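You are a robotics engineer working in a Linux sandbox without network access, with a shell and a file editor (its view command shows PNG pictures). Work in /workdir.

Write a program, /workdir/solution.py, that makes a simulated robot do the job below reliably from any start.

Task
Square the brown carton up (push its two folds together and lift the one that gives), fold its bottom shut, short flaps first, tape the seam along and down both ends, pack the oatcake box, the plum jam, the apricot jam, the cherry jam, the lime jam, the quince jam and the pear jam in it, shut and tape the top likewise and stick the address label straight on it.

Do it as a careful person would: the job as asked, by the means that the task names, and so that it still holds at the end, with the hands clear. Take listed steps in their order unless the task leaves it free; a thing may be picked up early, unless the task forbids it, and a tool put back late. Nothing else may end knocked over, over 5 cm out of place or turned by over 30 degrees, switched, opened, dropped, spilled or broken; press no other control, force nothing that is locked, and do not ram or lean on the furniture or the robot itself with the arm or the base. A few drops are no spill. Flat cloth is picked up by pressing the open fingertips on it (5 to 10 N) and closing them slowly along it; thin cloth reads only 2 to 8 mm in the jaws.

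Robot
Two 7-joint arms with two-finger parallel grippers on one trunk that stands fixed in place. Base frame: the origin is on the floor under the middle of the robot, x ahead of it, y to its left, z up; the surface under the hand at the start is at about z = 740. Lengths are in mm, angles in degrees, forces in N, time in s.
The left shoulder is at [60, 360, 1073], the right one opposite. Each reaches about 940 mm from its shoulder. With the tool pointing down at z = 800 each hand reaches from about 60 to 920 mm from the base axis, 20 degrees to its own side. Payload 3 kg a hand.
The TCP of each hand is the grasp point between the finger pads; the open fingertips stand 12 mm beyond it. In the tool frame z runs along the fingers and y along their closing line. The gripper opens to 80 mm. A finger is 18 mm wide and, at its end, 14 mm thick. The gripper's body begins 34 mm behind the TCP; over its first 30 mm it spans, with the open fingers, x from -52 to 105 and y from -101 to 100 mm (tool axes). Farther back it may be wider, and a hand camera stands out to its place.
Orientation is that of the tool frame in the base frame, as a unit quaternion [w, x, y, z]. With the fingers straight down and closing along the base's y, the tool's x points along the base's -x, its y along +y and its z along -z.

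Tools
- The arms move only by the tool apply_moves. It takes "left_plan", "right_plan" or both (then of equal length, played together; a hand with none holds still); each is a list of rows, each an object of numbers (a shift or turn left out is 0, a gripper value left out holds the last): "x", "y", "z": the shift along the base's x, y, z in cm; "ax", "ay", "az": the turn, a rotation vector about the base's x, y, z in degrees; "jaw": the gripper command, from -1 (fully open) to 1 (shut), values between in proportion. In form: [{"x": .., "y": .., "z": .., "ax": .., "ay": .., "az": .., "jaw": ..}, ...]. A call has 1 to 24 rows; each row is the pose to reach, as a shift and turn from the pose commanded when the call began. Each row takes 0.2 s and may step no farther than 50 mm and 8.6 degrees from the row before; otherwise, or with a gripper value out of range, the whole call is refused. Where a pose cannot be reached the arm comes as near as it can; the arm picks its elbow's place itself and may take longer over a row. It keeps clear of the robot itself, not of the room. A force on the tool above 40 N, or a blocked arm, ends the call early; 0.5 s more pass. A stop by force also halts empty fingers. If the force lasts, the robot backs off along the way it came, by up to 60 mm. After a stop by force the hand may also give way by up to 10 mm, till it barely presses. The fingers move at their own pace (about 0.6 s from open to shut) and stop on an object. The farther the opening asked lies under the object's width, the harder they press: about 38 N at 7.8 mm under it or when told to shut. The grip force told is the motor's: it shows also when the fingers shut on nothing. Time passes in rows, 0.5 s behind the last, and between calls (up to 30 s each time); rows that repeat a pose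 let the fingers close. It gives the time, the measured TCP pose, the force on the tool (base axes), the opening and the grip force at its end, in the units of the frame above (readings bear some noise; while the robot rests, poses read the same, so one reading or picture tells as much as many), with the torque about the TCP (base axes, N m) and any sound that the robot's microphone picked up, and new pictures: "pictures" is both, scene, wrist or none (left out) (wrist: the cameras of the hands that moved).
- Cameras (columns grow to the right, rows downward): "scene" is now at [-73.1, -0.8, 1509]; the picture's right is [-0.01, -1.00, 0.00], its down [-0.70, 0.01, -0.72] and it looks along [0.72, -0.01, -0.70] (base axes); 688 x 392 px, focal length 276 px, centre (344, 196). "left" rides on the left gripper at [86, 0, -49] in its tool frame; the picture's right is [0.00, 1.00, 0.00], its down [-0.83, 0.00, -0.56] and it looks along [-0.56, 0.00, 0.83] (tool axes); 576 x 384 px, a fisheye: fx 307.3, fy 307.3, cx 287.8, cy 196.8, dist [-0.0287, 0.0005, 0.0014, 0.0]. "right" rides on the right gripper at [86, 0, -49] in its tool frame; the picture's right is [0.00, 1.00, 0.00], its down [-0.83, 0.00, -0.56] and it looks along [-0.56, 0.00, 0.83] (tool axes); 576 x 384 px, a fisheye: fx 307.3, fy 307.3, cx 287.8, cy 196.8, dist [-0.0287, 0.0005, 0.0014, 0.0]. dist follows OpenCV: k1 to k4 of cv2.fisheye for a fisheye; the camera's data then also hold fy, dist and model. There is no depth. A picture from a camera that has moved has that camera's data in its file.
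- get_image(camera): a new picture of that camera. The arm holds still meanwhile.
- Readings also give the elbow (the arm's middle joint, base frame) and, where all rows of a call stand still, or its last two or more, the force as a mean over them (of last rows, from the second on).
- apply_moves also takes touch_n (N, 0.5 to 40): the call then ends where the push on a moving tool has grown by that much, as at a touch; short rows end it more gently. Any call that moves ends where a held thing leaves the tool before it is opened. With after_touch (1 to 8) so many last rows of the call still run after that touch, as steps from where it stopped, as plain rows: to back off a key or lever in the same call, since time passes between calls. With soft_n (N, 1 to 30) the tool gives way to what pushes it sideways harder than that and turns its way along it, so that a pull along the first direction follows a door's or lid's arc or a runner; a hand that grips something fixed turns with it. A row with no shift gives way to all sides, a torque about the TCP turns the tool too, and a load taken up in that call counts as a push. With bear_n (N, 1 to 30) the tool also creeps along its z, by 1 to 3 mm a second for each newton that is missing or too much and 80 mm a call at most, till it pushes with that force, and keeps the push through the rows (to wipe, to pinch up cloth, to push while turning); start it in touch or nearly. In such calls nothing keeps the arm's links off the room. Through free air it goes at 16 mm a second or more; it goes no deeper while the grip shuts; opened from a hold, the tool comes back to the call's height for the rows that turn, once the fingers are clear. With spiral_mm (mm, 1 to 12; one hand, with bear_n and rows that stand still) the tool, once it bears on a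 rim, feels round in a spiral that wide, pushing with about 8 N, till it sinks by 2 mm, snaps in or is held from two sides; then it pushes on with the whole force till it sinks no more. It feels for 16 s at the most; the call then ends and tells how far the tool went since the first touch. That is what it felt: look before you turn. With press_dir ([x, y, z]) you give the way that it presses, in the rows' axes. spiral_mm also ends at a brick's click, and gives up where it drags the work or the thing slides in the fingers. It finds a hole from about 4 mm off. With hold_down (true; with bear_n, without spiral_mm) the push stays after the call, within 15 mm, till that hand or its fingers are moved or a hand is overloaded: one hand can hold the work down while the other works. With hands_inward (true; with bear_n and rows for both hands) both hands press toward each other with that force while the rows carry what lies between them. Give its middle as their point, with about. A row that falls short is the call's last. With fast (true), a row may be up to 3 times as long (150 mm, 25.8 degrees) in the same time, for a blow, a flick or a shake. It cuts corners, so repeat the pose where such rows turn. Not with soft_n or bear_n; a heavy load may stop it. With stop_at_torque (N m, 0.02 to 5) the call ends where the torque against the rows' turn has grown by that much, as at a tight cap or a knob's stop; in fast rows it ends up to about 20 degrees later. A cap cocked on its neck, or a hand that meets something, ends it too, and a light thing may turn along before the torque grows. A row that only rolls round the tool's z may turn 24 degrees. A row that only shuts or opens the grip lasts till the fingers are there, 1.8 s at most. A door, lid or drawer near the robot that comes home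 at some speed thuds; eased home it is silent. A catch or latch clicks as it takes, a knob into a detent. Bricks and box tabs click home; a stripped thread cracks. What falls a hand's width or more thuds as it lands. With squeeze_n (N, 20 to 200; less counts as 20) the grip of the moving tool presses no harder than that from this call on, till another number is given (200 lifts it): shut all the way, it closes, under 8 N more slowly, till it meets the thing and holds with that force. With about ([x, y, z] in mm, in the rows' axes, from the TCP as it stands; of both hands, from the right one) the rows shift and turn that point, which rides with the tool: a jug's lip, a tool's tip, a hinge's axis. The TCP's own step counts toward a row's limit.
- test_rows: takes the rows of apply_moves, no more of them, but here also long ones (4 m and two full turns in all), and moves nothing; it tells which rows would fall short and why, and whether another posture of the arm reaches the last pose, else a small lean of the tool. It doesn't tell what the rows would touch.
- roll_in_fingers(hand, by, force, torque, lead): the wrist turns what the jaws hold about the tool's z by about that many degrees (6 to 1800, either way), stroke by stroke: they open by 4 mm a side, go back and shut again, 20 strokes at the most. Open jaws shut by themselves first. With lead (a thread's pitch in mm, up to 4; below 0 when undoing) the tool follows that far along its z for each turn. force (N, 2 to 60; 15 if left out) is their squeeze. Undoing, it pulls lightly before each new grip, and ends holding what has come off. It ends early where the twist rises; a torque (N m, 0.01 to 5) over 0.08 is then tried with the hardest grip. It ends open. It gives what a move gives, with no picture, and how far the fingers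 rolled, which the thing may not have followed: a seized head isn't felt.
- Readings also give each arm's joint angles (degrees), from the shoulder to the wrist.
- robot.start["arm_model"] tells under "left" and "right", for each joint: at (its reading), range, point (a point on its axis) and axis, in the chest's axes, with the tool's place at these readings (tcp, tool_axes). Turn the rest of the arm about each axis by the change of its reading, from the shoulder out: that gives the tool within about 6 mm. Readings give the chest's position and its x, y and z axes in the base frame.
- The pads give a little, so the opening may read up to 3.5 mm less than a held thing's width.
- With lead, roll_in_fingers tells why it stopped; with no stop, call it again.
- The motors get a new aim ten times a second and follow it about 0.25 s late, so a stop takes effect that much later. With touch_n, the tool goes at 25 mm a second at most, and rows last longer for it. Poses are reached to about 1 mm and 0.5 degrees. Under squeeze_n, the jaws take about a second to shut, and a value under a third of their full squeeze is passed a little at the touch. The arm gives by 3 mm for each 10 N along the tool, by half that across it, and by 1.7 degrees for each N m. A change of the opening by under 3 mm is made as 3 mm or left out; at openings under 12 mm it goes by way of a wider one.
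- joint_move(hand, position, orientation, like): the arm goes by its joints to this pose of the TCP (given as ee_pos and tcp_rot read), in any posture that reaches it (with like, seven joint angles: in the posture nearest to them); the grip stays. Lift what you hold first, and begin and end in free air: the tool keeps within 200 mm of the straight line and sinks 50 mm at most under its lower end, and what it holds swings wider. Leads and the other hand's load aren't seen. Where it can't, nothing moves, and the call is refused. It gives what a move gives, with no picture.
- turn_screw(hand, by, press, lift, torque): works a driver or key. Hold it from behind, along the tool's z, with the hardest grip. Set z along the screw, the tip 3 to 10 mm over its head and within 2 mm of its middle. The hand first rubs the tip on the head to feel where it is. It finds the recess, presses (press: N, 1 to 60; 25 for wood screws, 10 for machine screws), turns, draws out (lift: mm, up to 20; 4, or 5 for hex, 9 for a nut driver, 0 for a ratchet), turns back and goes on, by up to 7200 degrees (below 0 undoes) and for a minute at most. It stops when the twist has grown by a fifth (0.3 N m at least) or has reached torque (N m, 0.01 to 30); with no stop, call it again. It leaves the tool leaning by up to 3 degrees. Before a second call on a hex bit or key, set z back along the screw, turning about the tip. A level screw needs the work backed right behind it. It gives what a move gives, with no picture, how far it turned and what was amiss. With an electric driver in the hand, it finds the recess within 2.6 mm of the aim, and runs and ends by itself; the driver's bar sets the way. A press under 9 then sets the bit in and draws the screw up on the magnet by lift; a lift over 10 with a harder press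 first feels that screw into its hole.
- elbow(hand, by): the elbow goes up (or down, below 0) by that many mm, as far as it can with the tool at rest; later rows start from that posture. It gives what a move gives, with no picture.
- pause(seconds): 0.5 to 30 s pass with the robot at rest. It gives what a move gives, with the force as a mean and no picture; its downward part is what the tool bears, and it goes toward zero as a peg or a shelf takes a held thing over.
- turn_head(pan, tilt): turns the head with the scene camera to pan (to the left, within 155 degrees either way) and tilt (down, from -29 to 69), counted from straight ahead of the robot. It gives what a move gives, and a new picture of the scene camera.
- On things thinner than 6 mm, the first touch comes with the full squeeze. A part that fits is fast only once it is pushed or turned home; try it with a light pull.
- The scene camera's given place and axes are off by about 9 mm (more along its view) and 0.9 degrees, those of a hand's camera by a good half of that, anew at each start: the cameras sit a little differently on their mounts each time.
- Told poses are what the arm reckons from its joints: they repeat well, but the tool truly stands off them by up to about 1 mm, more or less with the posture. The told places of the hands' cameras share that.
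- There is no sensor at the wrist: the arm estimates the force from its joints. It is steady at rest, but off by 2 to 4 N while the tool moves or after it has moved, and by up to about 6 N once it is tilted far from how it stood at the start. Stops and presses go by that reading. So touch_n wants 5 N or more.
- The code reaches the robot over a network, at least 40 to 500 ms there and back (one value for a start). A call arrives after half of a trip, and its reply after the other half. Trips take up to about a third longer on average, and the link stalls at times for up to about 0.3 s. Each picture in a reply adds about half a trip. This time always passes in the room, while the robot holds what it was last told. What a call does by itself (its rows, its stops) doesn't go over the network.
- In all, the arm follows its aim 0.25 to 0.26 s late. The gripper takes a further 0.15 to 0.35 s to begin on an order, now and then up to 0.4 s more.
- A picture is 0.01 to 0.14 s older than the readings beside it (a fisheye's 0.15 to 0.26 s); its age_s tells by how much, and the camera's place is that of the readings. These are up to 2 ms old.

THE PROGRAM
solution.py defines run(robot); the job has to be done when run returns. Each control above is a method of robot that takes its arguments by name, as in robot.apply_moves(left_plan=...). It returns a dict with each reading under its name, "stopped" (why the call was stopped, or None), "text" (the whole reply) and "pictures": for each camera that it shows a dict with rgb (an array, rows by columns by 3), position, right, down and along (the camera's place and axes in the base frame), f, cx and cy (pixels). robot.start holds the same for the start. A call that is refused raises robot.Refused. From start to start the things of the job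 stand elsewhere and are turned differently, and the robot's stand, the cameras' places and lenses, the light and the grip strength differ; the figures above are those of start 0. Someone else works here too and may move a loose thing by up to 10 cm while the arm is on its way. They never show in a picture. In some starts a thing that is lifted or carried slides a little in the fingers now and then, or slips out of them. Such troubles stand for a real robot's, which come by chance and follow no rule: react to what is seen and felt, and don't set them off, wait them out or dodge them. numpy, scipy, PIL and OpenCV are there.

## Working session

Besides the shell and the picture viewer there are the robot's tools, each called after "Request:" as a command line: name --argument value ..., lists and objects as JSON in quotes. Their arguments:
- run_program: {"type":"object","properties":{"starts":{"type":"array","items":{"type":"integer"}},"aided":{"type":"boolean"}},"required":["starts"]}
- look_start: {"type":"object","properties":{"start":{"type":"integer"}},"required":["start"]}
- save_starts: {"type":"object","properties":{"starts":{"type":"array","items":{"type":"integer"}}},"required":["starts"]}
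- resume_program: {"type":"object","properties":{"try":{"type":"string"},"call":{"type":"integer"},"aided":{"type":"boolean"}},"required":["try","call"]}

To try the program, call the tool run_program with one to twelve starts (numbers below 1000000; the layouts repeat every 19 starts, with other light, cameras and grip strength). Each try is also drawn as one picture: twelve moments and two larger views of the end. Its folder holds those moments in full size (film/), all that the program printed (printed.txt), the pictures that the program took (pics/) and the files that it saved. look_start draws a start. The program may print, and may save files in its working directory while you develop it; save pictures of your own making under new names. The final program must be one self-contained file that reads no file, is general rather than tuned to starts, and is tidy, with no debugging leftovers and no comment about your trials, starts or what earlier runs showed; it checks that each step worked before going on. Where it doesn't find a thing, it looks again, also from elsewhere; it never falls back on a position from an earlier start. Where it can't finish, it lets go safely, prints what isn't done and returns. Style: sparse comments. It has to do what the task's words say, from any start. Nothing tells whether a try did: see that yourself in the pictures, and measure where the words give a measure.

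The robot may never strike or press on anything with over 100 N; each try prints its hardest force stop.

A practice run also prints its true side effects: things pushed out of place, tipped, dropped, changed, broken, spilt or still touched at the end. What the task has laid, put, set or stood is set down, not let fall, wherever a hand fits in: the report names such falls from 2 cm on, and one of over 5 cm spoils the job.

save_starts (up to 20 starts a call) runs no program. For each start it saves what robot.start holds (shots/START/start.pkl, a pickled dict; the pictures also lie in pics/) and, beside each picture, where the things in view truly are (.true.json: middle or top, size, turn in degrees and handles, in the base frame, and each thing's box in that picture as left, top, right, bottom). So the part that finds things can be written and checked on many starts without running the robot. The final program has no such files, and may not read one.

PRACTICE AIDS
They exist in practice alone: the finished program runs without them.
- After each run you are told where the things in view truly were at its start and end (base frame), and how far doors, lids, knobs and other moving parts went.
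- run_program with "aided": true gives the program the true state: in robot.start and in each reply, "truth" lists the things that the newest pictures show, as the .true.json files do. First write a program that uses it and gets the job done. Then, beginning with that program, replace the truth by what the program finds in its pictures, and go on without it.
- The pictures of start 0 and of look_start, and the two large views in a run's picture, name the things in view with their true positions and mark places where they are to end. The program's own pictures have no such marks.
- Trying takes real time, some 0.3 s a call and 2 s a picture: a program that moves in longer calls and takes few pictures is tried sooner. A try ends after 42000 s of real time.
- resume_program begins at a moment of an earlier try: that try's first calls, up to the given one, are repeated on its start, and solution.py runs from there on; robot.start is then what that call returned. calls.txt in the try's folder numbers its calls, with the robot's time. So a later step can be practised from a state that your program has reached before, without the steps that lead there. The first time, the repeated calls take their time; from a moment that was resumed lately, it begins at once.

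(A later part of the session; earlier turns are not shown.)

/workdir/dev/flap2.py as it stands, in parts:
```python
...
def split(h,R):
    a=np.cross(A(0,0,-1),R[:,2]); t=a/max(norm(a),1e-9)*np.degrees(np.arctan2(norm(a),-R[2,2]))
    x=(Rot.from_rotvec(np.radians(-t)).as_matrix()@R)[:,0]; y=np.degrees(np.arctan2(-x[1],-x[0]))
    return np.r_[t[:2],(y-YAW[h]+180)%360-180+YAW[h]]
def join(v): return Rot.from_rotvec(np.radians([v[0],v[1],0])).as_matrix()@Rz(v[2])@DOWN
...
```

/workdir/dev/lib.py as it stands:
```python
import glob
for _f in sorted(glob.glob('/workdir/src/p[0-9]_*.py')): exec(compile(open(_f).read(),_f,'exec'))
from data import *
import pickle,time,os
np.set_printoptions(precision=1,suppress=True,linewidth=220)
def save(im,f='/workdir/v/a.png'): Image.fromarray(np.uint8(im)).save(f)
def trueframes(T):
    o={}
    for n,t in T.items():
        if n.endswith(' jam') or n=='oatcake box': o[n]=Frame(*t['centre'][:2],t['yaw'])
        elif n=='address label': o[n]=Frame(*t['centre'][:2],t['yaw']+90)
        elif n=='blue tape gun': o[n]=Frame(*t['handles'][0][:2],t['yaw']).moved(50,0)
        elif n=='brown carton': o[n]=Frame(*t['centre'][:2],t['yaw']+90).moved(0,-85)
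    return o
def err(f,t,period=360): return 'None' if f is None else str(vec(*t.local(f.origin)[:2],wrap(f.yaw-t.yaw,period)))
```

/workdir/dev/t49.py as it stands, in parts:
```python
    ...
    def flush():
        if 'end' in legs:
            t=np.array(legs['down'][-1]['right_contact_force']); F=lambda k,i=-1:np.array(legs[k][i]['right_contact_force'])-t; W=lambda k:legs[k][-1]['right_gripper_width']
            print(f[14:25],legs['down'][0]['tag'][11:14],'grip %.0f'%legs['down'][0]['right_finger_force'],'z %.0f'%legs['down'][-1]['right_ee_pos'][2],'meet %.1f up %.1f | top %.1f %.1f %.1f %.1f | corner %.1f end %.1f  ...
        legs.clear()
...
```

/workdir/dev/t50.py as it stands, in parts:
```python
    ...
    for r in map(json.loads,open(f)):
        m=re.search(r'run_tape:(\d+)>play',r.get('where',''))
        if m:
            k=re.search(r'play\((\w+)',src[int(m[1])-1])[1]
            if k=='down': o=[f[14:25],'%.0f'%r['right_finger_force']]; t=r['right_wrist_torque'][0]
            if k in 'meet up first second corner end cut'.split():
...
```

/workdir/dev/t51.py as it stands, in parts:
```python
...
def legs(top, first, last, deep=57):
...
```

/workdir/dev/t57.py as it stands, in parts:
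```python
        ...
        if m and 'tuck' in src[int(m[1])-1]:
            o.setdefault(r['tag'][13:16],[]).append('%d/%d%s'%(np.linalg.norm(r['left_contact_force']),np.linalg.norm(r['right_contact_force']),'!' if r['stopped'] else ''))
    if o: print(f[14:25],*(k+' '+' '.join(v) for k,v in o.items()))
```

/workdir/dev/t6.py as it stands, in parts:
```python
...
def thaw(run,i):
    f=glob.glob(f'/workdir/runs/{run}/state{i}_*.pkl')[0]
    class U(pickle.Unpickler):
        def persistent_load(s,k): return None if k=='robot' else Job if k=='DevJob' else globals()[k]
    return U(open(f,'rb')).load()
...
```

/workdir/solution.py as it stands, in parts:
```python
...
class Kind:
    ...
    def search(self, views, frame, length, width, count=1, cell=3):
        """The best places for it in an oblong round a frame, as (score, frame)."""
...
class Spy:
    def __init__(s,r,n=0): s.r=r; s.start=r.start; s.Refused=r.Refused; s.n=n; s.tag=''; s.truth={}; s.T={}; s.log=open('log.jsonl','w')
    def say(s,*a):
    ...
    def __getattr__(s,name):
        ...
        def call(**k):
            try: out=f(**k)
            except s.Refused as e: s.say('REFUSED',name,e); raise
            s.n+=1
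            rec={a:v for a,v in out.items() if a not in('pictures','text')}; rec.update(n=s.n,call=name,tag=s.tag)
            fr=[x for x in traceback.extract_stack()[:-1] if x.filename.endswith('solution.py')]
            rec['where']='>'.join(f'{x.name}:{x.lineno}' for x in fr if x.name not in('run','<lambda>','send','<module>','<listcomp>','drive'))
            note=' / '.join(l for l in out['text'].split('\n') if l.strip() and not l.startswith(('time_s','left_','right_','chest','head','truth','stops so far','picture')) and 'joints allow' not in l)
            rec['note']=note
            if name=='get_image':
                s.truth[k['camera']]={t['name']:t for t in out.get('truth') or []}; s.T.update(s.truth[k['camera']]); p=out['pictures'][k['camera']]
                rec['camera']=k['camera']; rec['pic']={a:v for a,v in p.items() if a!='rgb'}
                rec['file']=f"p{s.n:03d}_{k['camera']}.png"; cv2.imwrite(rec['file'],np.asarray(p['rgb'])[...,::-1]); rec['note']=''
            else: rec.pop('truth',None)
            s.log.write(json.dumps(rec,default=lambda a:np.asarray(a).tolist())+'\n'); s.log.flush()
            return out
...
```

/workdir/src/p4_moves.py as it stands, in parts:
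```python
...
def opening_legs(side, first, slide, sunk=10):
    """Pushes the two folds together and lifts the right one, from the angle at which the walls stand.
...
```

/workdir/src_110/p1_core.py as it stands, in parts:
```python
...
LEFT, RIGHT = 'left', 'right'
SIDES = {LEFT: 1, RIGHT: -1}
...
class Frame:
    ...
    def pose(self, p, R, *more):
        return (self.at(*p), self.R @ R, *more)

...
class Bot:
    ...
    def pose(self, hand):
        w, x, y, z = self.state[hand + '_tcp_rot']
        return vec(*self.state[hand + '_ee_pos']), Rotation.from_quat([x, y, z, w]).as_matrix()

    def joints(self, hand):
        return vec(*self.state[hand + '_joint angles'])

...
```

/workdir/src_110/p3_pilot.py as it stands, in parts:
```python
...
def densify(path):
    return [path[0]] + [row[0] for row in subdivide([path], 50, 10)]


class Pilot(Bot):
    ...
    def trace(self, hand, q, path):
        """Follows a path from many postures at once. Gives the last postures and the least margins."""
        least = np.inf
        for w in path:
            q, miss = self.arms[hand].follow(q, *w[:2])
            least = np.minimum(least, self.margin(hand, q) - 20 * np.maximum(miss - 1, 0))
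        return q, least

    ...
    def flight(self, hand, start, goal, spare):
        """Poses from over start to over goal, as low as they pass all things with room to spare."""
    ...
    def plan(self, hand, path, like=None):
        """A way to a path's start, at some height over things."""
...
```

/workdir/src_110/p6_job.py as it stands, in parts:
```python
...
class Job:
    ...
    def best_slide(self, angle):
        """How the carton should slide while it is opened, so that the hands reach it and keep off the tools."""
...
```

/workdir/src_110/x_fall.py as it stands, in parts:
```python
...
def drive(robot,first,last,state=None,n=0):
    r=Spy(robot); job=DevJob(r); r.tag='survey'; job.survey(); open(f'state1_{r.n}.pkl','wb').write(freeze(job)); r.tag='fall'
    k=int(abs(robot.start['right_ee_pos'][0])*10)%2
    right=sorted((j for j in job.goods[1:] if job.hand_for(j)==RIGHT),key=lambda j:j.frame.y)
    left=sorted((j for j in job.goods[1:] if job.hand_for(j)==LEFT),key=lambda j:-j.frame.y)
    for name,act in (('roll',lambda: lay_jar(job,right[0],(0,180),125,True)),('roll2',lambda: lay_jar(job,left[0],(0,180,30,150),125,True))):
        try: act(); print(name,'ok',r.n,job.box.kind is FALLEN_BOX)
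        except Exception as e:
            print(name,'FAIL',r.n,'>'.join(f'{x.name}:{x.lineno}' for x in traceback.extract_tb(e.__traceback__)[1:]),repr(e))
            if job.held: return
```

```bash
cd /workdir/dev; cat > t84.py <<'E'
import json,glob,sys,re,numpy as np
rows=[]
for pre in sys.argv[1:]:
  for f in sorted(glob.glob(f'/workdir/runs/{pre}*/log.jsonl')):
    src=open(f.replace('log.jsonl','solution.py')).read().split('\n'); legs={}
    def flush():
        if 'first' in legs and 'down' in legs:
            t=np.array(legs['down'][-1]['right_contact_force']); F=lambda k,i=-1:np.array(legs[k][i]['right_contact_force'])-t
            rows.append((legs['down'][0]['right_finger_force'],f[14:25],legs['down'][0]['tag'][11:14],'z %.0f'%legs['down'][-1]['right_ee_pos'][2],'meet %.1f'%-F('meet')[1],'up',np.round(F('up'),0),'first',np.round(F('first'),0),'w %.1f'%legs['first'][-1]['right_gripper_width'],'dz %.1f'%(legs['first'][-1]['right_ee_pos'][2]-legs['up'][-1]['right_ee_pos'][2])))
        legs.clear()
    for r in map(json.loads,open(f)):
        m=re.search(r'run_tape:(\d+)>play',r.get('where',''))
        if m:
            k=re.search(r'play\((\w+)',src[int(m[1])-1])[1]
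            if k=='near': flush()
            legs.setdefault(k,[]).append(r)
    flush()
for r in sorted(rows,key=lambda r:r[0]): print('%.0f'%r[0],*r[1:])
E
python3 t84.py 10 110
```

```text
20 110_start91 bot z 974 meet 5.8 up [-2. -6. 10.] first [-4. -9.  9.] w 34.3 dz -1.2
22 110_start82 bot z 975 meet 6.2 up [ 0. -2.  9.] first [ 0. -2.  8.] w 22.0 dz -0.4
23 106_start67 bot z 974 meet 5.7 up [-1. -0.  8.] first [-1. -1. 10.] w 22.0 dz -0.1
23 106_start67 top z 890 meet 7.0 up [ 1. -0. 13.] first [-0. -2.  7.] w 22.0 dz 0.3
23 110_start82 top z 890 meet 6.6 up [-2. -3. 10.] first [-2. -2. 10.] w 22.0 dz -0.2
24 110_start83 bot z 973 meet 6.7 up [ 0. -3.  8.] first [ 0. -3.  8.] w 22.0 dz -0.2
24 110_start77 bot z 974 meet 4.8 up [-0. -1.  6.] first [-1. -1.  9.] w 22.0 dz -0.5
24 110_start83 top z 890 meet 6.7 up [-1. -1.  9.] first [-1. -2.  7.] w 22.0 dz -0.3
24 110_start77 top z 893 meet 6.0 up [-1. -1.  6.] first [1. 0. 7.] w 22.0 dz -0.5
25 106_start72 bot z 978 meet 6.2 up [-3. -3. 10.] first [-2. -4. 10.] w 22.0 dz -0.5
26 110_start80 bot z 981 meet 8.1 up [ 1. -2. 10.] first [ 0. -2. 10.] w 22.1 dz 0.0
26 110_start80 top z 898 meet 7.0 up [ 0. -2. 12.] first [ 0. -1. 10.] w 22.1 dz -0.3
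27 106_start70 top z 901 meet 6.2 up [ 2. -2.  6.] first [-1. -2.  8.] w 22.0 dz -0.2
27 106_start70 bot z 984 meet 8.4 up [-1. -2.  4.] first [-0. -1.  7.] w 22.0 dz -0.3
28 101_start51 top z 902 meet 8.5 up [  0. -10.  16.] first [ 1. -1.  7.] w 22.1 dz -2.8
28 106_start71 bot z 988 meet 7.2 up [ 0. -0.  6.] first [-2. -1.  7.] w 21.8 dz -0.6
28 106_start71 top z 904 meet 6.3 up [0. 0. 6.] first [3. 0. 7.] w 21.8 dz -0.4
32 106_start73 bot z 999 meet 6.2 up [-2. -1.  8.] first [-1. -1.  6.] w 22.1 dz 0.0
32 106_start73 top z 914 meet 7.4 up [-1. -2.  2.] first [-0. -2.  7.] w 22.1 dz -0.9
32 110_start84 bot z 1000 meet 6.2 up [ 2. -1.  8.] first [ 0. -2.  8.] w 22.0 dz 0.1
33 103_start53 bot z 1001 meet 3.4 up [-0.  2.  9.] first [-1.  2.  9.] w 22.0 dz -0.1
33 102_start55 top z 920 meet 6.3 up [ 0. -2.  1.] first [ 0. -2. 10.] w 22.1 dz -1.0
33 105_start53 top z 916 meet 6.9 up [ 0. -1. 10.] first [-1. -1.  8.] w 22.0 dz -0.2
33 110_start84 top z 917 meet 7.1 up [ 1. -3.  5.] first [ 0. -1.  8.] w 22.0 dz -0.4
34 110_start78 bot z 1003 meet 7.7 up [-1. -2.  4.] first [ 0. -3.  7.] w 22.0 dz 0.0
35 110_start78 top z 920 meet 8.0 up [ 2. -2.  2.] first [ 2. -1.  7.] w 22.0 dz -0.6
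38 106_start69 bot z 1004 meet 7.0 up [ 1. -2.  0.] first [ 1. -2.  7.] w 22.1 dz -2.7
39 106_start69 top z 920 meet 7.2 up [-2. -1.  0.] first [-2. -2.  7.] w 22.1 dz -2.6
40 110_start76 bot z 1004 meet 6.7 up [-1. -1. -2.] first [-1. -1.  6.] w 22.1 dz -2.4
41 110_start76 top z 920 meet 6.4 up [-0. -1. -0.] first [-1. -1.  7.] w 22.1 dz -2.1
42 110_start74 bot z 1004 meet 9.0 up [ 0. -1.  6.] first [-0.  0.  8.] w 21.8 dz -0.1
42 110_start74 top z 920 meet 8.3 up [-2.  0.  3.] first [ 0. -1.  7.] w 21.8 dz -0.1
43 106_start65 top z 920 meet 9.1 up [ 1. -2.  7.] first [ 0. -2.  9.] w 21.9 dz 0.0
43 106_start65 bot z 1004 meet 7.3 up [-0. -2.  8.] first [-0. -2.  8.] w 21.9 dz -0.3
45 110_start79 top z 920 meet 9.5 up [-1. -2.  0.] first [-0. -4.  7.] w 21.9 dz -1.7
45 110_start79 bot z 1004 meet 9.0 up [-1.  0.  2.] first [-0. -2.  4.] w 21.9 dz -0.5
```

```bash
cd /workdir; python3 dev/lg.py 110_start74 454 480 | cut -c1-300; cat dev/t53.py; python3 dev/t53.py 110; python3 dev/t53.py 106; grep -n "LABEL" src/p2_view.py
```

```text
454 get_i tape:1737>inspect:1329>look:1237  
454 CARTON top 2 guess (623.3, -28.2, -10.3) [90, 90, 90, 90] got (623.3, -28.2, -11.1) [92, 88, 88, 88] 0.85 true (624.5, -30.0, -10.2) [90, 90, 90, 90] [89.9]
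454 STEP 11 sticking the label on wall 1142
455 apply peel_label:1842>travel:792>play:237 l[812 231 905]F[1 -2 0]w36 r[579 -275 1030]F[0 -2 0]w80 
456 apply stick_label:1875>peel_label:1843>play:237 l[822 231 845]F[0 -1 0]w25 r[579 -275 1030]F[0 -3 0]w80 
457 pause peel_label:1844>look:1236>rest:257 l[822 231 845]F[0 -1 0]w25 r[579 -275 1030]F[0 -3 0]w80 
458 get_i stick_label:1875>peel_label:1844>look:1237  
458 refind label True  moved 2.7 err [1.8 0.4 0.2]
459 apply stick_label:1875>peel_label:1848>play:237 l[870 233 835]F[0 -2 -1]w25 r[579 -275 1030]F[0 -2 0]w80 
460 apply peel_label:1849>grip:271>play:237 l[871 233 839]F[4 -2 3]w0 r[579 -274 1030]F[0 -2 0]w80 row 1 (left hand): passed its limit at 41 N 
460 FAIL stick_label:1875>peel_label:1849>grip:271>play:237>send:251>check_stop:263 Stopped('stopped in row 1 (left hand): the force on the tool passed its limit at 41 N (the readings are from after the stop)')
461 get_i   
462 get_i   
import json,glob,sys,re,numpy as np
np.set_printoptions(precision=0,suppress=True,linewidth=220)
for f in sorted(sum((glob.glob(f'/workdir/runs/{a}*/log.jsonl') for a in sys.argv[1:]),[])):
    src=open(f.replace('log.jsonl','solution.py')).read().split('\n'); o=[]
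    for r in map(json.loads,open(f)):
        m=re.search(r'(stick_label|peel_label):(\d+)>(play|grip)',r.get('where',''))
        if m:
            line=src[int(m[2])-1]; k=re.search(r'play\((?:\{LEFT: )?(\w+)',line); k=k[1] if k else 'grip'
            if k in ('scoop','peel','near','lay','off','away','grip'):
                o.append('%s%s%s%s'%(k[:4],np.array(r['left_contact_force']).round().astype(int).tolist(),' w%.1f'%r['left_gripper_width']*(k=='grip'),'!'+r['stopped'][:12] if r['stopped'] else ''))
    if o: print(f[14:25],' '.join(o).replace(', ',','))
110_start74 near[0,-1,0] scoo[0,-2,-1] grip[4,-2,3] w0.4!stopped in r
110_start76 near[2,1,1] scoo[0,2,0] grip[0,0,3] w0.5 peel[2,1,1] grip[1,1,1] w29.6 grip[0,1,1] w29.6 grip[1,0,1] w29.6
110_start77 near[1,3,-1] scoo[0,2,-1] grip[-2,2,9] w0.9 peel[6,1,-2] grip[0,0,0] w29.8 grip[0,1,-1] w29.8 grip[1,-1,0] w29.8
110_start78 near[0,-1,-1] scoo[-3,0,-1] grip[4,-1,2] w0.5 peel[0,-1,0] grip[-1,-1,-2] w29.8 grip[-1,1,0] w29.8 grip[-1,-1,-1] w29.8
110_start79 near[-1,2,0] scoo[-4,2,1] grip[0,5,6] w0.3 peel[-1,3,1] grip[0,2,0] w31.6 grip[0,1,0] w29.1 grip[0,2,0] w29.1
110_start80 near[0,-1,0] scoo[-1,0,-2] grip[6,2,3] w0.6 peel[3,-1,-1] grip[1,0,2] w30.1 grip[1,-1,0] w30.1 grip[2,0,0] w30.1
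110_start82 near[0,-1,3] scoo[-1,-1,0] grip[8,-1,7] w1.1 peel[3,0,0] grip[-1,-1,2] w29.5 grip[0,-1,1] w29.5 grip[-2,-1,0] w29.5
110_start83 near[3,0,0] scoo[2,0,0] grip[4,0,5] w0.4 peel[1,0,1] grip[2,-1,0] w31.7 grip[2,0,0] w31.7 grip[1,-1,0] w31.7
110_start84 near[-1,3,0] scoo[-1,3,1] grip[-2,3,1] w0.4 peel[0,3,0] grip[0,2,0] w28.8 grip[0,3,0] w31.0 grip[-1,2,0] w31.0
106_start65 near[-3,-1,0] scoo[-4,0,0] grip[0,0,3] w0.3 peel[-4,-1,0] grip[-2,-1,1] w31.6 grip[-1,1,0] w28.9 grip[-2,0,0] w28.9
106_start67 near[0,0,-2] scoo[-2,-1,-4] grip[-1,0,-2] w0.9 peel[0,1,-1] grip[1,-1,-1] w29.1 grip[1,-1,-1] w29.1 grip[-1,0,0] w31.3
106_start69 near[-2,0,2] scoo[-2,1,0] grip[-1,1,1] w0.5 peel[-1,2,1] grip[-1,1,1] w29.9 grip[0,1,1] w29.9 grip[-1,2,1] w29.9
106_start70 near[-1,-3,1] scoo[-1,-3,1] grip[-4,-3,1] w0.6 peel[-2,-3,0] grip[-1,0,1] w30.9 grip[-1,0,-1] w30.9 grip[0,0,0] w30.9
106_start71 near[1,0,1] scoo[1,0,-1] grip[8,-1,6] w1.6 peel[2,0,1] grip[0,0,0] w30.8 grip[0,0,0] w30.8 grip[0,1,0] w30.8
106_start73 near[0,0,1] scoo[-3,1,1] grip[0,1,2] w0.5 peel[0,1,1] grip[0,0,0] w29.1 grip[1,1,-1] w29.1 grip[-1,2,2] w29.1
231:JAR_TOP, LABEL_TOP = TABLE + 64, TABLE + 75
240:LABEL = Kind('label', 'white', [oblong(0, 0, LABEL_TOP, 114, 76)], [True], range(-90, 90, 5),
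241:             [(26, 0, 59, 60, 0, LABEL_TOP), (0, 0, 57, 38, 0, LABEL_TOP)], least=.6, within=6)
242:STUCK_LABEL = Kind('label', 'white', [oblong(0, 0, TABLE + 105, 114, 76)], [True], range(-90, 90, 5), [])
```

```bash
cd /workdir/dev; cat > t85.py <<'E'
import json,glob,sys,re,numpy as np
out=[]
for f in sorted(sum((glob.glob(f'/workdir/runs/{a}*/log.jsonl') for a in sys.argv[1:]),[])):
    e=None; prev=None
    for r in map(json.loads,open(f)):
        if r['call']=='say' and 'efind label True' in r['text'].replace('REFIND','refind'):
            m=re.search(r'err \[(.*)\]',r['text']); e=m and list(map(float,m[1].split()))
        if re.search(r'peel_label:\d+>grip',r.get('where','')) and e:
            out.append((e[0]*1,f[14:25],e,np.round(np.array(r['left_contact_force'])-prev['left_contact_force']),r['left_gripper_width'],r['stopped']))
        if 'left_contact_force' in r: prev=r
for o in sorted(out,key=lambda o:o[0]): print(*o[1:])
E
python3 t85.py 09 10 11
```

```text
095_start61 [-2.4, 0.0, 0.4] [10. -0.  2.] 0.6 None
106_start65 [-1.4, -0.2, 0.3] [ 4. -0.  3.] 0.3 None
090_start58 [-0.7, -2.3, -0.2] [1. 2. 4.] 0.4 None
110_start83 [-0.3, -1.4, -0.4] [2. 0. 5.] 0.4 None
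090_start48 [-0.2, -0.5, 0.0] [2. 0. 6.] 0.6 None
090_start60 [-0.1, -0.1, 0.3] [ 2. -0.  3.] 0.4 None
110_start80 [-0.1, -1.9, 0.3] [7. 2. 5.] 0.6 None
095_start52 [-0.0, -0.1, -0.0] [4. 2. 2.] 0.4 None
101_start51 [0.0, -0.6, -0.3] [1. 0. 0.] 0.3 None
106_start73 [0.0, -1.3, -0.2] [ 2. -0.  1.] 0.5 None
110_start77 [0.1, -1.3, 0.4] [-2.  0. 10.] 0.9 None
102_start55 [0.6, -1.2, 0.2] [1. 0. 4.] 0.3 None
106_start69 [0.7, -1.2, -0.2] [0. 1. 1.] 0.5 None
106_start70 [0.7, -0.4, -0.2] [-3.  0. -0.] 0.6 None
110_start79 [0.7, -3.1, 0.3] [3. 3. 6.] 0.3 None
106_start67 [1.2, -1.7, -0.4] [0. 0. 2.] 0.9 None
095_start54 [1.4, -2.6, -0.4] [3. 1. 6.] 0.4 None
110_start78 [1.4, -0.2, -0.1] [ 7. -1.  2.] 0.5 None
091_start50 [1.5, -1.3, 0.1] [-0.  1.  8.] 0.3 None
110_start82 [1.5, -1.0, 0.1] [8. 0. 7.] 1.1 None
090_start66 [1.7, -0.1, 0.1] [ 1. -0.  0.] 0.6 None
110_start74 [1.8, 0.4, 0.2] [3. 0. 4.] 0.4 stopped in row 1 (left hand): the force on the tool passed its limit at 41 N (the readings are from after the stop); the commanded pose is now the measured one
094_start63 [1.9, -1.9, -0.1] [ 3. -1.  3.] 0.5 None
090_start63 [2.0, -1.7, -0.2] [3. 0. 2.] 0.5 None
110_start76 [2.0, -3.2, -0.1] [-1. -1.  4.] 0.5 None
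095_start56 [2.1, -2.5, -0.1] [-0.  0.  0.] 0.4 None
110_start84 [2.3, -0.8, -0.1] [-0.  1.  1.] 0.4 None
105_start53 [2.8, -2.1, -0.1] [4. 3. 6.] 0.3 None
090_start59 [3.2, -2.6, -0.1] [-2. -2.  2.] 0.5 None
095_start57 [3.8, -2.1, -0.2] [2. 1. 2.] 0.4 None
106_start71 [4.4, -2.7, -0.4] [ 7. -1.  7.] 1.6 None
```

```bash
cd /workdir/dev; cat > t86.py <<'E'
import json,sys,re,numpy as np
np.set_printoptions(precision=0,suppress=True,linewidth=220)
run,a,b=sys.argv[1],int(sys.argv[2]),int(sys.argv[3]); h=sys.argv[4] if len(sys.argv)>4 else 'right'
last=None
for r in map(json.loads,open(f'/workdir/runs/{run}/log.jsonl')):
    if a<=r['n']<=b:
        if r['call']=='say': print(r['n'],r['text'][:150])
        elif h+'_ee_pos' in r:
            q=np.array(r[h+'_joint angles'])
            if last is None or abs(q-last).max()>4: print(r['n'],r['call'][:6],re.sub(r':\d+','',r['where'])[-52:],np.array(r[h+'_ee_pos']),q,r['note'][:60])
            last=q
E
python3 t86.py 110_start75 28 120
```

```text
28 apply_ e>errand>put_on_table>put>travel>change_posture>play [ 747. -341. 1020.] [ -14.   23.   18.   98.  -12.   52. -160.] 
35 apply_ <genexpr>>stand_aside>handle>errand>pick>travel>play [ 603. -283.  846.] [ -19.   24.   26.  127.  -19.   33. -199.] 
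37 refind lime jam True  moved 0.5 err [ 2.2 -0.3  0. ]
39 apply_ nexpr>>stand_aside>handle>errand>pick>take>feel>play [ 604. -284.  801.] [ -17.   30.   23.  126.  -24.   28. -196.] 
41 apply_ expr>>stand_aside>handle>errand>pick>take>shift>play [ 604. -285.  889.] [ -23.   18.   30.  127.  -15.   38. -202.] 
42 REFUSED joint_move it found no way there; nothing moved
42 REFUSED joint_move it found no way there; nothing moved
42 REFUSED joint_move it found no way there; nothing moved
42 REFUSED joint_move it found no way there; nothing moved
42 REFUSED joint_move it found no way there; nothing moved
43 apply_ errand>put_on_table>put>travel>draw_back>travel>play [ 581. -293.  990.] [-15.   2.  22. 129.  -1.  49. -95.] 
44 apply_ errand>put_on_table>put>travel>draw_back>travel>play [ 560. -300. 1080.] [-16.  -8.  22. 126.   4.  62.   4.] 
46 joint_ and>put_on_table>put>travel>change_posture>reposture [ 568. -507.  889.] [ 40.  23. -55. 130.  30.  40. 103.] 
48 apply_ stand_aside>handle>errand>put_on_table>put>feel>play [ 569. -508.  801.] [ 28.  34. -41. 128.  44.  33.  94.] stopped in row 19 (right hand): the force on the tool change
50 apply_ ide>handle>errand>put_on_table>put>let_go>shift>play [ 568. -508.  831.] [ 32.  30. -46. 129.  39.  35.  97.] 
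51 apply_ ide>handle>errand>put_on_table>put>let_go>shift>play [ 569. -508.  894.] [ 39.  22. -55. 130.  29.  40. 104.] 
53 joint_ e>handle>errand>pick>travel>change_posture>reposture [ 683. -289.  846.] [ 62.  59. -65. 106.  63.  61. 111.] 
56 refind pear jam True  moved 0.3 err [1.7 0.3 0. ]
60 apply_ expr>>stand_aside>handle>errand>pick>take>shift>play [ 682. -288.  888.] [ 64.  56. -69. 106.  59.  64. 112.] 
61 apply_ e>errand>put_on_table>put>travel>change_posture>play [ 581. -436.  888.] [ 66.  48. -76. 127.  60.  58.  93.] 
63 apply_ stand_aside>handle>errand>put_on_table>put>feel>play [ 580. -435.  801.] [ 57.  54. -64. 125.  70.  51.  88.] stopped in row 19 (right hand): the force on the tool change
66 apply_ ide>handle>errand>put_on_table>put>let_go>shift>play [ 580. -435.  894.] [ 66.  48. -77. 128.  59.  58.  93.] 
69 apply_ make_room>look_over>travel>change_posture>play [ 547. -362.  895.] [ 65.  33. -70. 127.  42.  65.  41.] 
70 apply_ make_room>look_over>travel>change_posture>play [ 563. -324. 1051.] [ 111.   19. -111.  128.   20.   60.  -11.] 
74 REFIND apricot jam False  moved 0.0 err [-1.5  0.2  0. ]
74 STEP 2 squaring the carton wall 147
75 apply_ square>open_out>begin>travel>play [ 751. -238.  865.] [ 148.  -60. -123.   86.  -54.   64.  -61.] 
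76 apply_ square>open_out>play [ 751. -238.  806.] [ 150.  -65. -126.   85.  -58.   60.  -60.] 
80 apply_ square>open_out>play [ 750. -223.  756.] [ 154.  -69. -130.   82.  -60.   57.  -58.] 
81 apply_ square>open_out>play [ 749. -217.  834.] [ 151.  -63. -124.   85.  -56.   63.  -58.] 
82 apply_ square>open_out>play [ 747. -208.  909.] [ 160.  -56. -123.   81.  -68.   83.  -51.] 
83 apply_ square>open_out>play [ 741. -171.  921.] [ 164.  -86.  -90.   73. -115.  121.  -49.] 
86 FAIL square:1652>open_out:1675>play:237>send:253 Trouble('a pose is out of reach')
```

```bash
cd /workdir/dev; cat t82.py; sed -n 1,40p t6.py; ls /workdir/runs/110_start75/*.pkl; cat > t87.py <<'E'
import json,glob,sys,re,numpy as np
from collections import Counter
C=Counter()
for f in sorted(sum((glob.glob(f'/workdir/runs/{a}*/log.jsonl') for a in sys.argv[1:]),[])):
    worst={}
    for r in map(json.loads,open(f)):
        for h in ('left','right'):
            if h+'_joint angles' in r:
                q=np.array(r[h+'_joint angles']); m=max(abs(q[0]),abs(q[2]))
                k=(h[0],r['tag'][:12])
                if m>95 and m>worst.get(k,(0,))[0]: worst[k]=(round(m),r['n'],q[:3].round().astype(int).tolist())
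    print(f[14:25],' '.join(f'{k[0]}:{k[1]}{v}' for k,v in worst.items()))
E
python3 t87.py 106 110
```

```text
from t6 import *
import fake
run='106_start68'
job=thaw(run,3); bot=job.bot
rs={r['n']:r for r in log('107_start68') if 'right_ee_pos' in r}
c=[r for r in log('107_start68') if r['call']=='say' and 'CARTON' in r['text']]
job.carton.frame=Frame(704,-93,2)
bot.state=rs[max(rs)]; bot.aim={h:bot.pose(h) for h in SIDES}
for h,s in SIDES.items():
    path=sum(tumbling_legs(s,job.carton.frame,job.work,**TURN_UP),[])
    print(fake.explain(bot,h,path))
from lib import *
import io
def thaw(run,i):
    f=glob.glob(f'/workdir/runs/{run}/state{i}_*.pkl')[0]
    class U(pickle.Unpickler):
        def persistent_load(s,k): return None if k=='robot' else Job if k=='DevJob' else globals()[k]
    return U(open(f,'rb')).load()
def view_of(job,p): return View(p,job.green[p['hand']],job.mounts[p['hand']])
def draw(v,P,col=(255,0,0),im=None):
    im=v.rgb.copy()*1.6 if im is None else im
    for u in v.project(P): cv2.circle(im,tuple(np.int32(u*16)),12,col,-1,shift=4)
    return np.clip(im,0,255)
if __name__=='__main__':
  ims=[]
  for run,ns in (('068_start0',(129,)),('068_start3',(140,147))):
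    job=thaw(run,1)
    TT={}
    for p in pics(run):
        TT.update(p['truth'])
        if p['rec']['n'] in ns:
            v=view_of(job,p); T=trueframes(TT); g=T['blue tape gun']; ims.append(draw(v,g.points(GUN.P)))
  save(np.hstack(ims))
/workdir/runs/110_start75/state1_20.pkl
/workdir/runs/110_start75/state2_74.pkl
106_start65 
106_start67 
106_start68 
106_start69 r:taping the t(103, 420, [103, -14, -56])
106_start70 l:making room(104, 88, [94, 28, -104]) l:squaring the(104, 92, [94, 28, -104])
106_start71 
106_start72 
106_start73 r:taping the t(103, 455, [-95, 15, 103]) r:sticking the(105, 496, [-97, 15, 105]) r:drawing the (124, 502, [-118, 10, 124])
110_start74 
110_start75 r:making room(111, 72, [111, 19, -111]) r:squaring the(164, 83, [164, -86, -90])
110_start76 r:taping the t(103, 479, [-94, 18, 103]) r:sticking the(104, 523, [-96, 16, 104]) r:drawing the (124, 526, [-118, 11, 124])
110_start77 
110_start78 l:making room(129, 31, [-129, -53, 117]) r:taping the t(104, 474, [-96, 16, 104]) r:sticking the(104, 516, [-96, 14, 104]) r:drawing the (122, 521, [-116, 9, 122])
110_start79 r:taping the t(100, 472, [-91, 18, 100]) r:sticking the(101, 511, [-93, 16, 101]) r:drawing the (121, 519, [-116, 10, 121])
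110_start80 
110_start82 r:taping the t(104, 463, [-96, 12, 104]) r:sticking the(106, 490, [-98, 12, 106]) r:drawing the (123, 508, [-118, 9, 123])
110_start83 
110_start84 l:turning it o(113, 248, [-113, 16, 112])
110_start87 
110_start91 
```

```bash
cd /workdir/dev; cat > t88.py <<'E'
from t6 import *
import fake
run='110_start75'
job=thaw(run,2); bot=job.bot
rs={r['n']:r for r in log(run) if 'right_ee_pos' in r}
bot.state=rs[74]; bot.aim={h:bot.pose(h) for h in SIDES}
slide=job.best_slide(0); print(slide)
h=RIGHT
path=[job.carton.frame.pose(*w) for w in sum(opening_legs(-1,0,slide),[])]
way=bot.plan(h,path); print(way.margin,way.plain,len(way.arc),way.postures)
fl=bot.flight(h,bot.aim[h],path[0],18)
q=bot.joints(h)[None]
for w in densify([bot.aim[h],fl[0]])+fl+densify([fl[-1]]+path):
    q,m=bot.trace(h,q,[w]); print(w[0].round(),q[0].round(),m.round())
E
python3 t88.py | head -50
```

```text
Traceback (most recent call last):
  File "/workdir/dev/t88.py", line 6, in <module>
    bot.state=rs[74]; bot.aim={h:bot.pose(h) for h in SIDES}
              ~~^^^^
KeyError: 74
```

```bash
cd /workdir/dev; sed -i 's/rs\[74\]/rs[max(n for n in rs if n<=74)]/' t88.py; python3 t88.py | head -50; python3 t86.py 110_start78 20 40 left
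```

```text
(0, -30, np.float64(0.0))
42.30312653478754 42.30312653478754 0 []
[ 563. -324. 1051.] [ 111.   19. -111.  128.   20.   60.  -11.] [42.]
[ 563. -324. 1051.] [ 111.   19. -111.  128.   20.   60.  -11.] [42.]
[ 563. -324. 1051.] [ 111.   19. -111.  128.   20.   60.  -11.] [42.]
[ 576. -318. 1037.] [ 107.   13. -105.  127.   15.   57.  -13.] [70.]
[ 589. -311. 1024.] [ 95.   2. -90. 126.   3.  54. -11.] [120.]
[ 603. -305. 1011.] [ 79.  13. -76. 123.  16.  54. -26.] [83.]
[ 616. -299.  998.] [ 72.  17. -68. 121.  20.  54. -35.] [79.]
[ 630. -293.  985.] [ 66.  21. -63. 118.  23.  54. -44.] [79.]
[ 643. -287.  971.] [ 62.  24. -58. 116.  25.  54. -52.] [83.]
[ 657. -281.  958.] [ 58.  27. -54. 113.  27.  54. -59.] [86.]
[ 670. -275.  945.] [ 54.  30. -51. 110.  28.  54. -66.] [88.]
[ 683. -269.  932.] [ 51.  32. -47. 107.  29.  53. -73.] [93.]
[ 697. -263.  919.] [ 48.  35. -44. 104.  30.  53. -80.] [100.]
[ 710. -257.  906.] [ 45.  38. -42. 100.  31.  53. -86.] [107.]
[ 724. -250.  892.] [ 42.  41. -39.  97.  31.  54. -92.] [117.]
[ 737. -244.  879.] [ 40.  44. -36.  93.  31.  54. -98.] [127.]
[ 751. -238.  866.] [  37.   47.  -34.   89.   30.   54. -104.] [138.]
[ 751. -238.  866.] [  37.   47.  -34.   89.   30.   54. -104.] [138.]
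[ 751. -238.  866.] [  37.   47.  -34.   89.   30.   54. -104.] [138.]
[ 751. -238.  836.] [  36.   49.  -33.   88.   32.   52. -105.] [144.]
[ 751. -238.  806.] [  35.   52.  -31.   88.   33.   49. -105.] [140.]
[ 751. -238.  776.] [  34.   56.  -30.   86.   34.   47. -106.] [130.]
[ 751. -238.  756.] [  34.   58.  -29.   85.   35.   46. -106.] [114.]
[ 747. -210.  756.] [  36.   58.  -29.   85.   35.   46. -104.] [122.]
[ 747. -211.  765.] [  36.   57.  -29.   85.   34.   47. -104.] [126.]
[ 747. -210.  774.] [  36.   56.  -30.   86.   34.   47. -104.] [129.]
[ 747. -212.  785.] [  37.   55.  -30.   86.   34.   48. -104.] [133.]
[ 747. -214.  796.] [  37.   54.  -31.   87.   33.   49. -104.] [136.]
[ 747. -214.  812.] [  38.   52.  -32.   87.   33.   50. -103.] [141.]
[ 747. -212.  833.] [  38.   50.  -33.   88.   32.   52. -103.] [136.]
[ 747. -213.  856.] [  39.   48.  -34.   88.   31.   53. -102.] [133.]
[ 747. -214.  879.] [ 44.  48. -39.  88.  24.  55. -96.] [112.]
[ 747. -210.  896.] [ 49.  49. -43.  87.  17.  57. -91.] [92.]
[ 746. -205.  909.] [ 53.  51. -47.  85.  12.  60. -86.] [75.]
[ 745. -200.  918.] [ 56.  55. -50.  82.   7.  63. -82.] [60.]
[ 745. -195.  921.] [ 58.  58. -52.  80.   4.  66. -80.] [50.]
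[ 743. -183.  921.] [ 59.  58. -52.  79.   4.  67. -79.] [48.]
[ 741. -169.  919.] [ 59.  59. -52.  77.   4.  69. -78.] [47.]
[ 741. -169.  919.] [ 59.  59. -52.  77.   4.  69. -78.] [47.]
[ 740. -161.  905.] [ 59.  60. -51.  76.   4.  69. -77.] [48.]
[ 738. -147.  898.] [ 59.  62. -50.  74.   5.  70. -76.] [48.]
[ 736. -133.  891.] [ 59.  63. -50.  72.   5.  71. -75.] [48.]
[ 735. -120.  881.] [ 59.  64. -49.  70.   6.  72. -74.] [49.]
[ 733. -108.  874.] [ 58.  66. -48.  67.   6.  73. -73.] [51.]
[731. -96. 864.] [ 58.  67. -48.  65.   6.  74. -72.] [53.]
[730. -85. 854.] [ 57.  69. -47.  62.   7.  75. -71.] [55.]
[729. -75. 844.] [ 57.  71. -46.  60.   7.  76. -70.] [59.]
[731. -93. 865.] [ 58.  68. -48.  64.   6.  75. -72.] [53.]
20 THINGS [('oatca', 703, 443, 43), ('label', 846, 297, 0), ('tape ', 797, -394, 10), ('flat ', 723, -14, 1), ('plum ', 599, 286, 0), ('lime ', 597, -254
20 STEP 1 making room wall 31
21 apply_ <genexpr>>stand_aside>handle>errand>pick>travel>play [743. 329. 846.] [ -20.   43.   27.   94.  -24.   49. -204.] 
23 refind apricot jam True  moved 1.5 err [-0.9  0.6  0. ]
27 apply_ expr>>stand_aside>handle>errand>pick>take>shift>play [743. 328. 888.] [ -22.   39.   29.   94.  -23.   52. -204.] 
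29 joint_ and>put_on_table>put>travel>change_posture>reposture [585. 480. 889.] [-122.  -46.  106.  125.   57.   56.   90.] 
31 apply_ stand_aside>handle>errand>put_on_table>put>feel>play [585. 480. 808.] [-129.  -53.  117.  124.   67.   50.   86.] stopped in row 19 (left hand): the force on the tool changed
33 apply_ ide>handle>errand>put_on_table>put>let_go>shift>play [585. 479. 838.] [-126.  -50.  113.  125.   63.   52.   87.] 
34 apply_ ide>handle>errand>put_on_table>put>let_go>shift>play [584. 480. 901.] [-120.  -46.  104.  125.   57.   57.   91.] 
36 joint_ e>handle>errand>pick>travel>change_posture>reposture [754. 250. 846.] [ -17.   48.   32.   88.  -30.   52. -155.] 
39 refind cherry jam True  moved 1.7 err [1.2 0.6 0. ]
```

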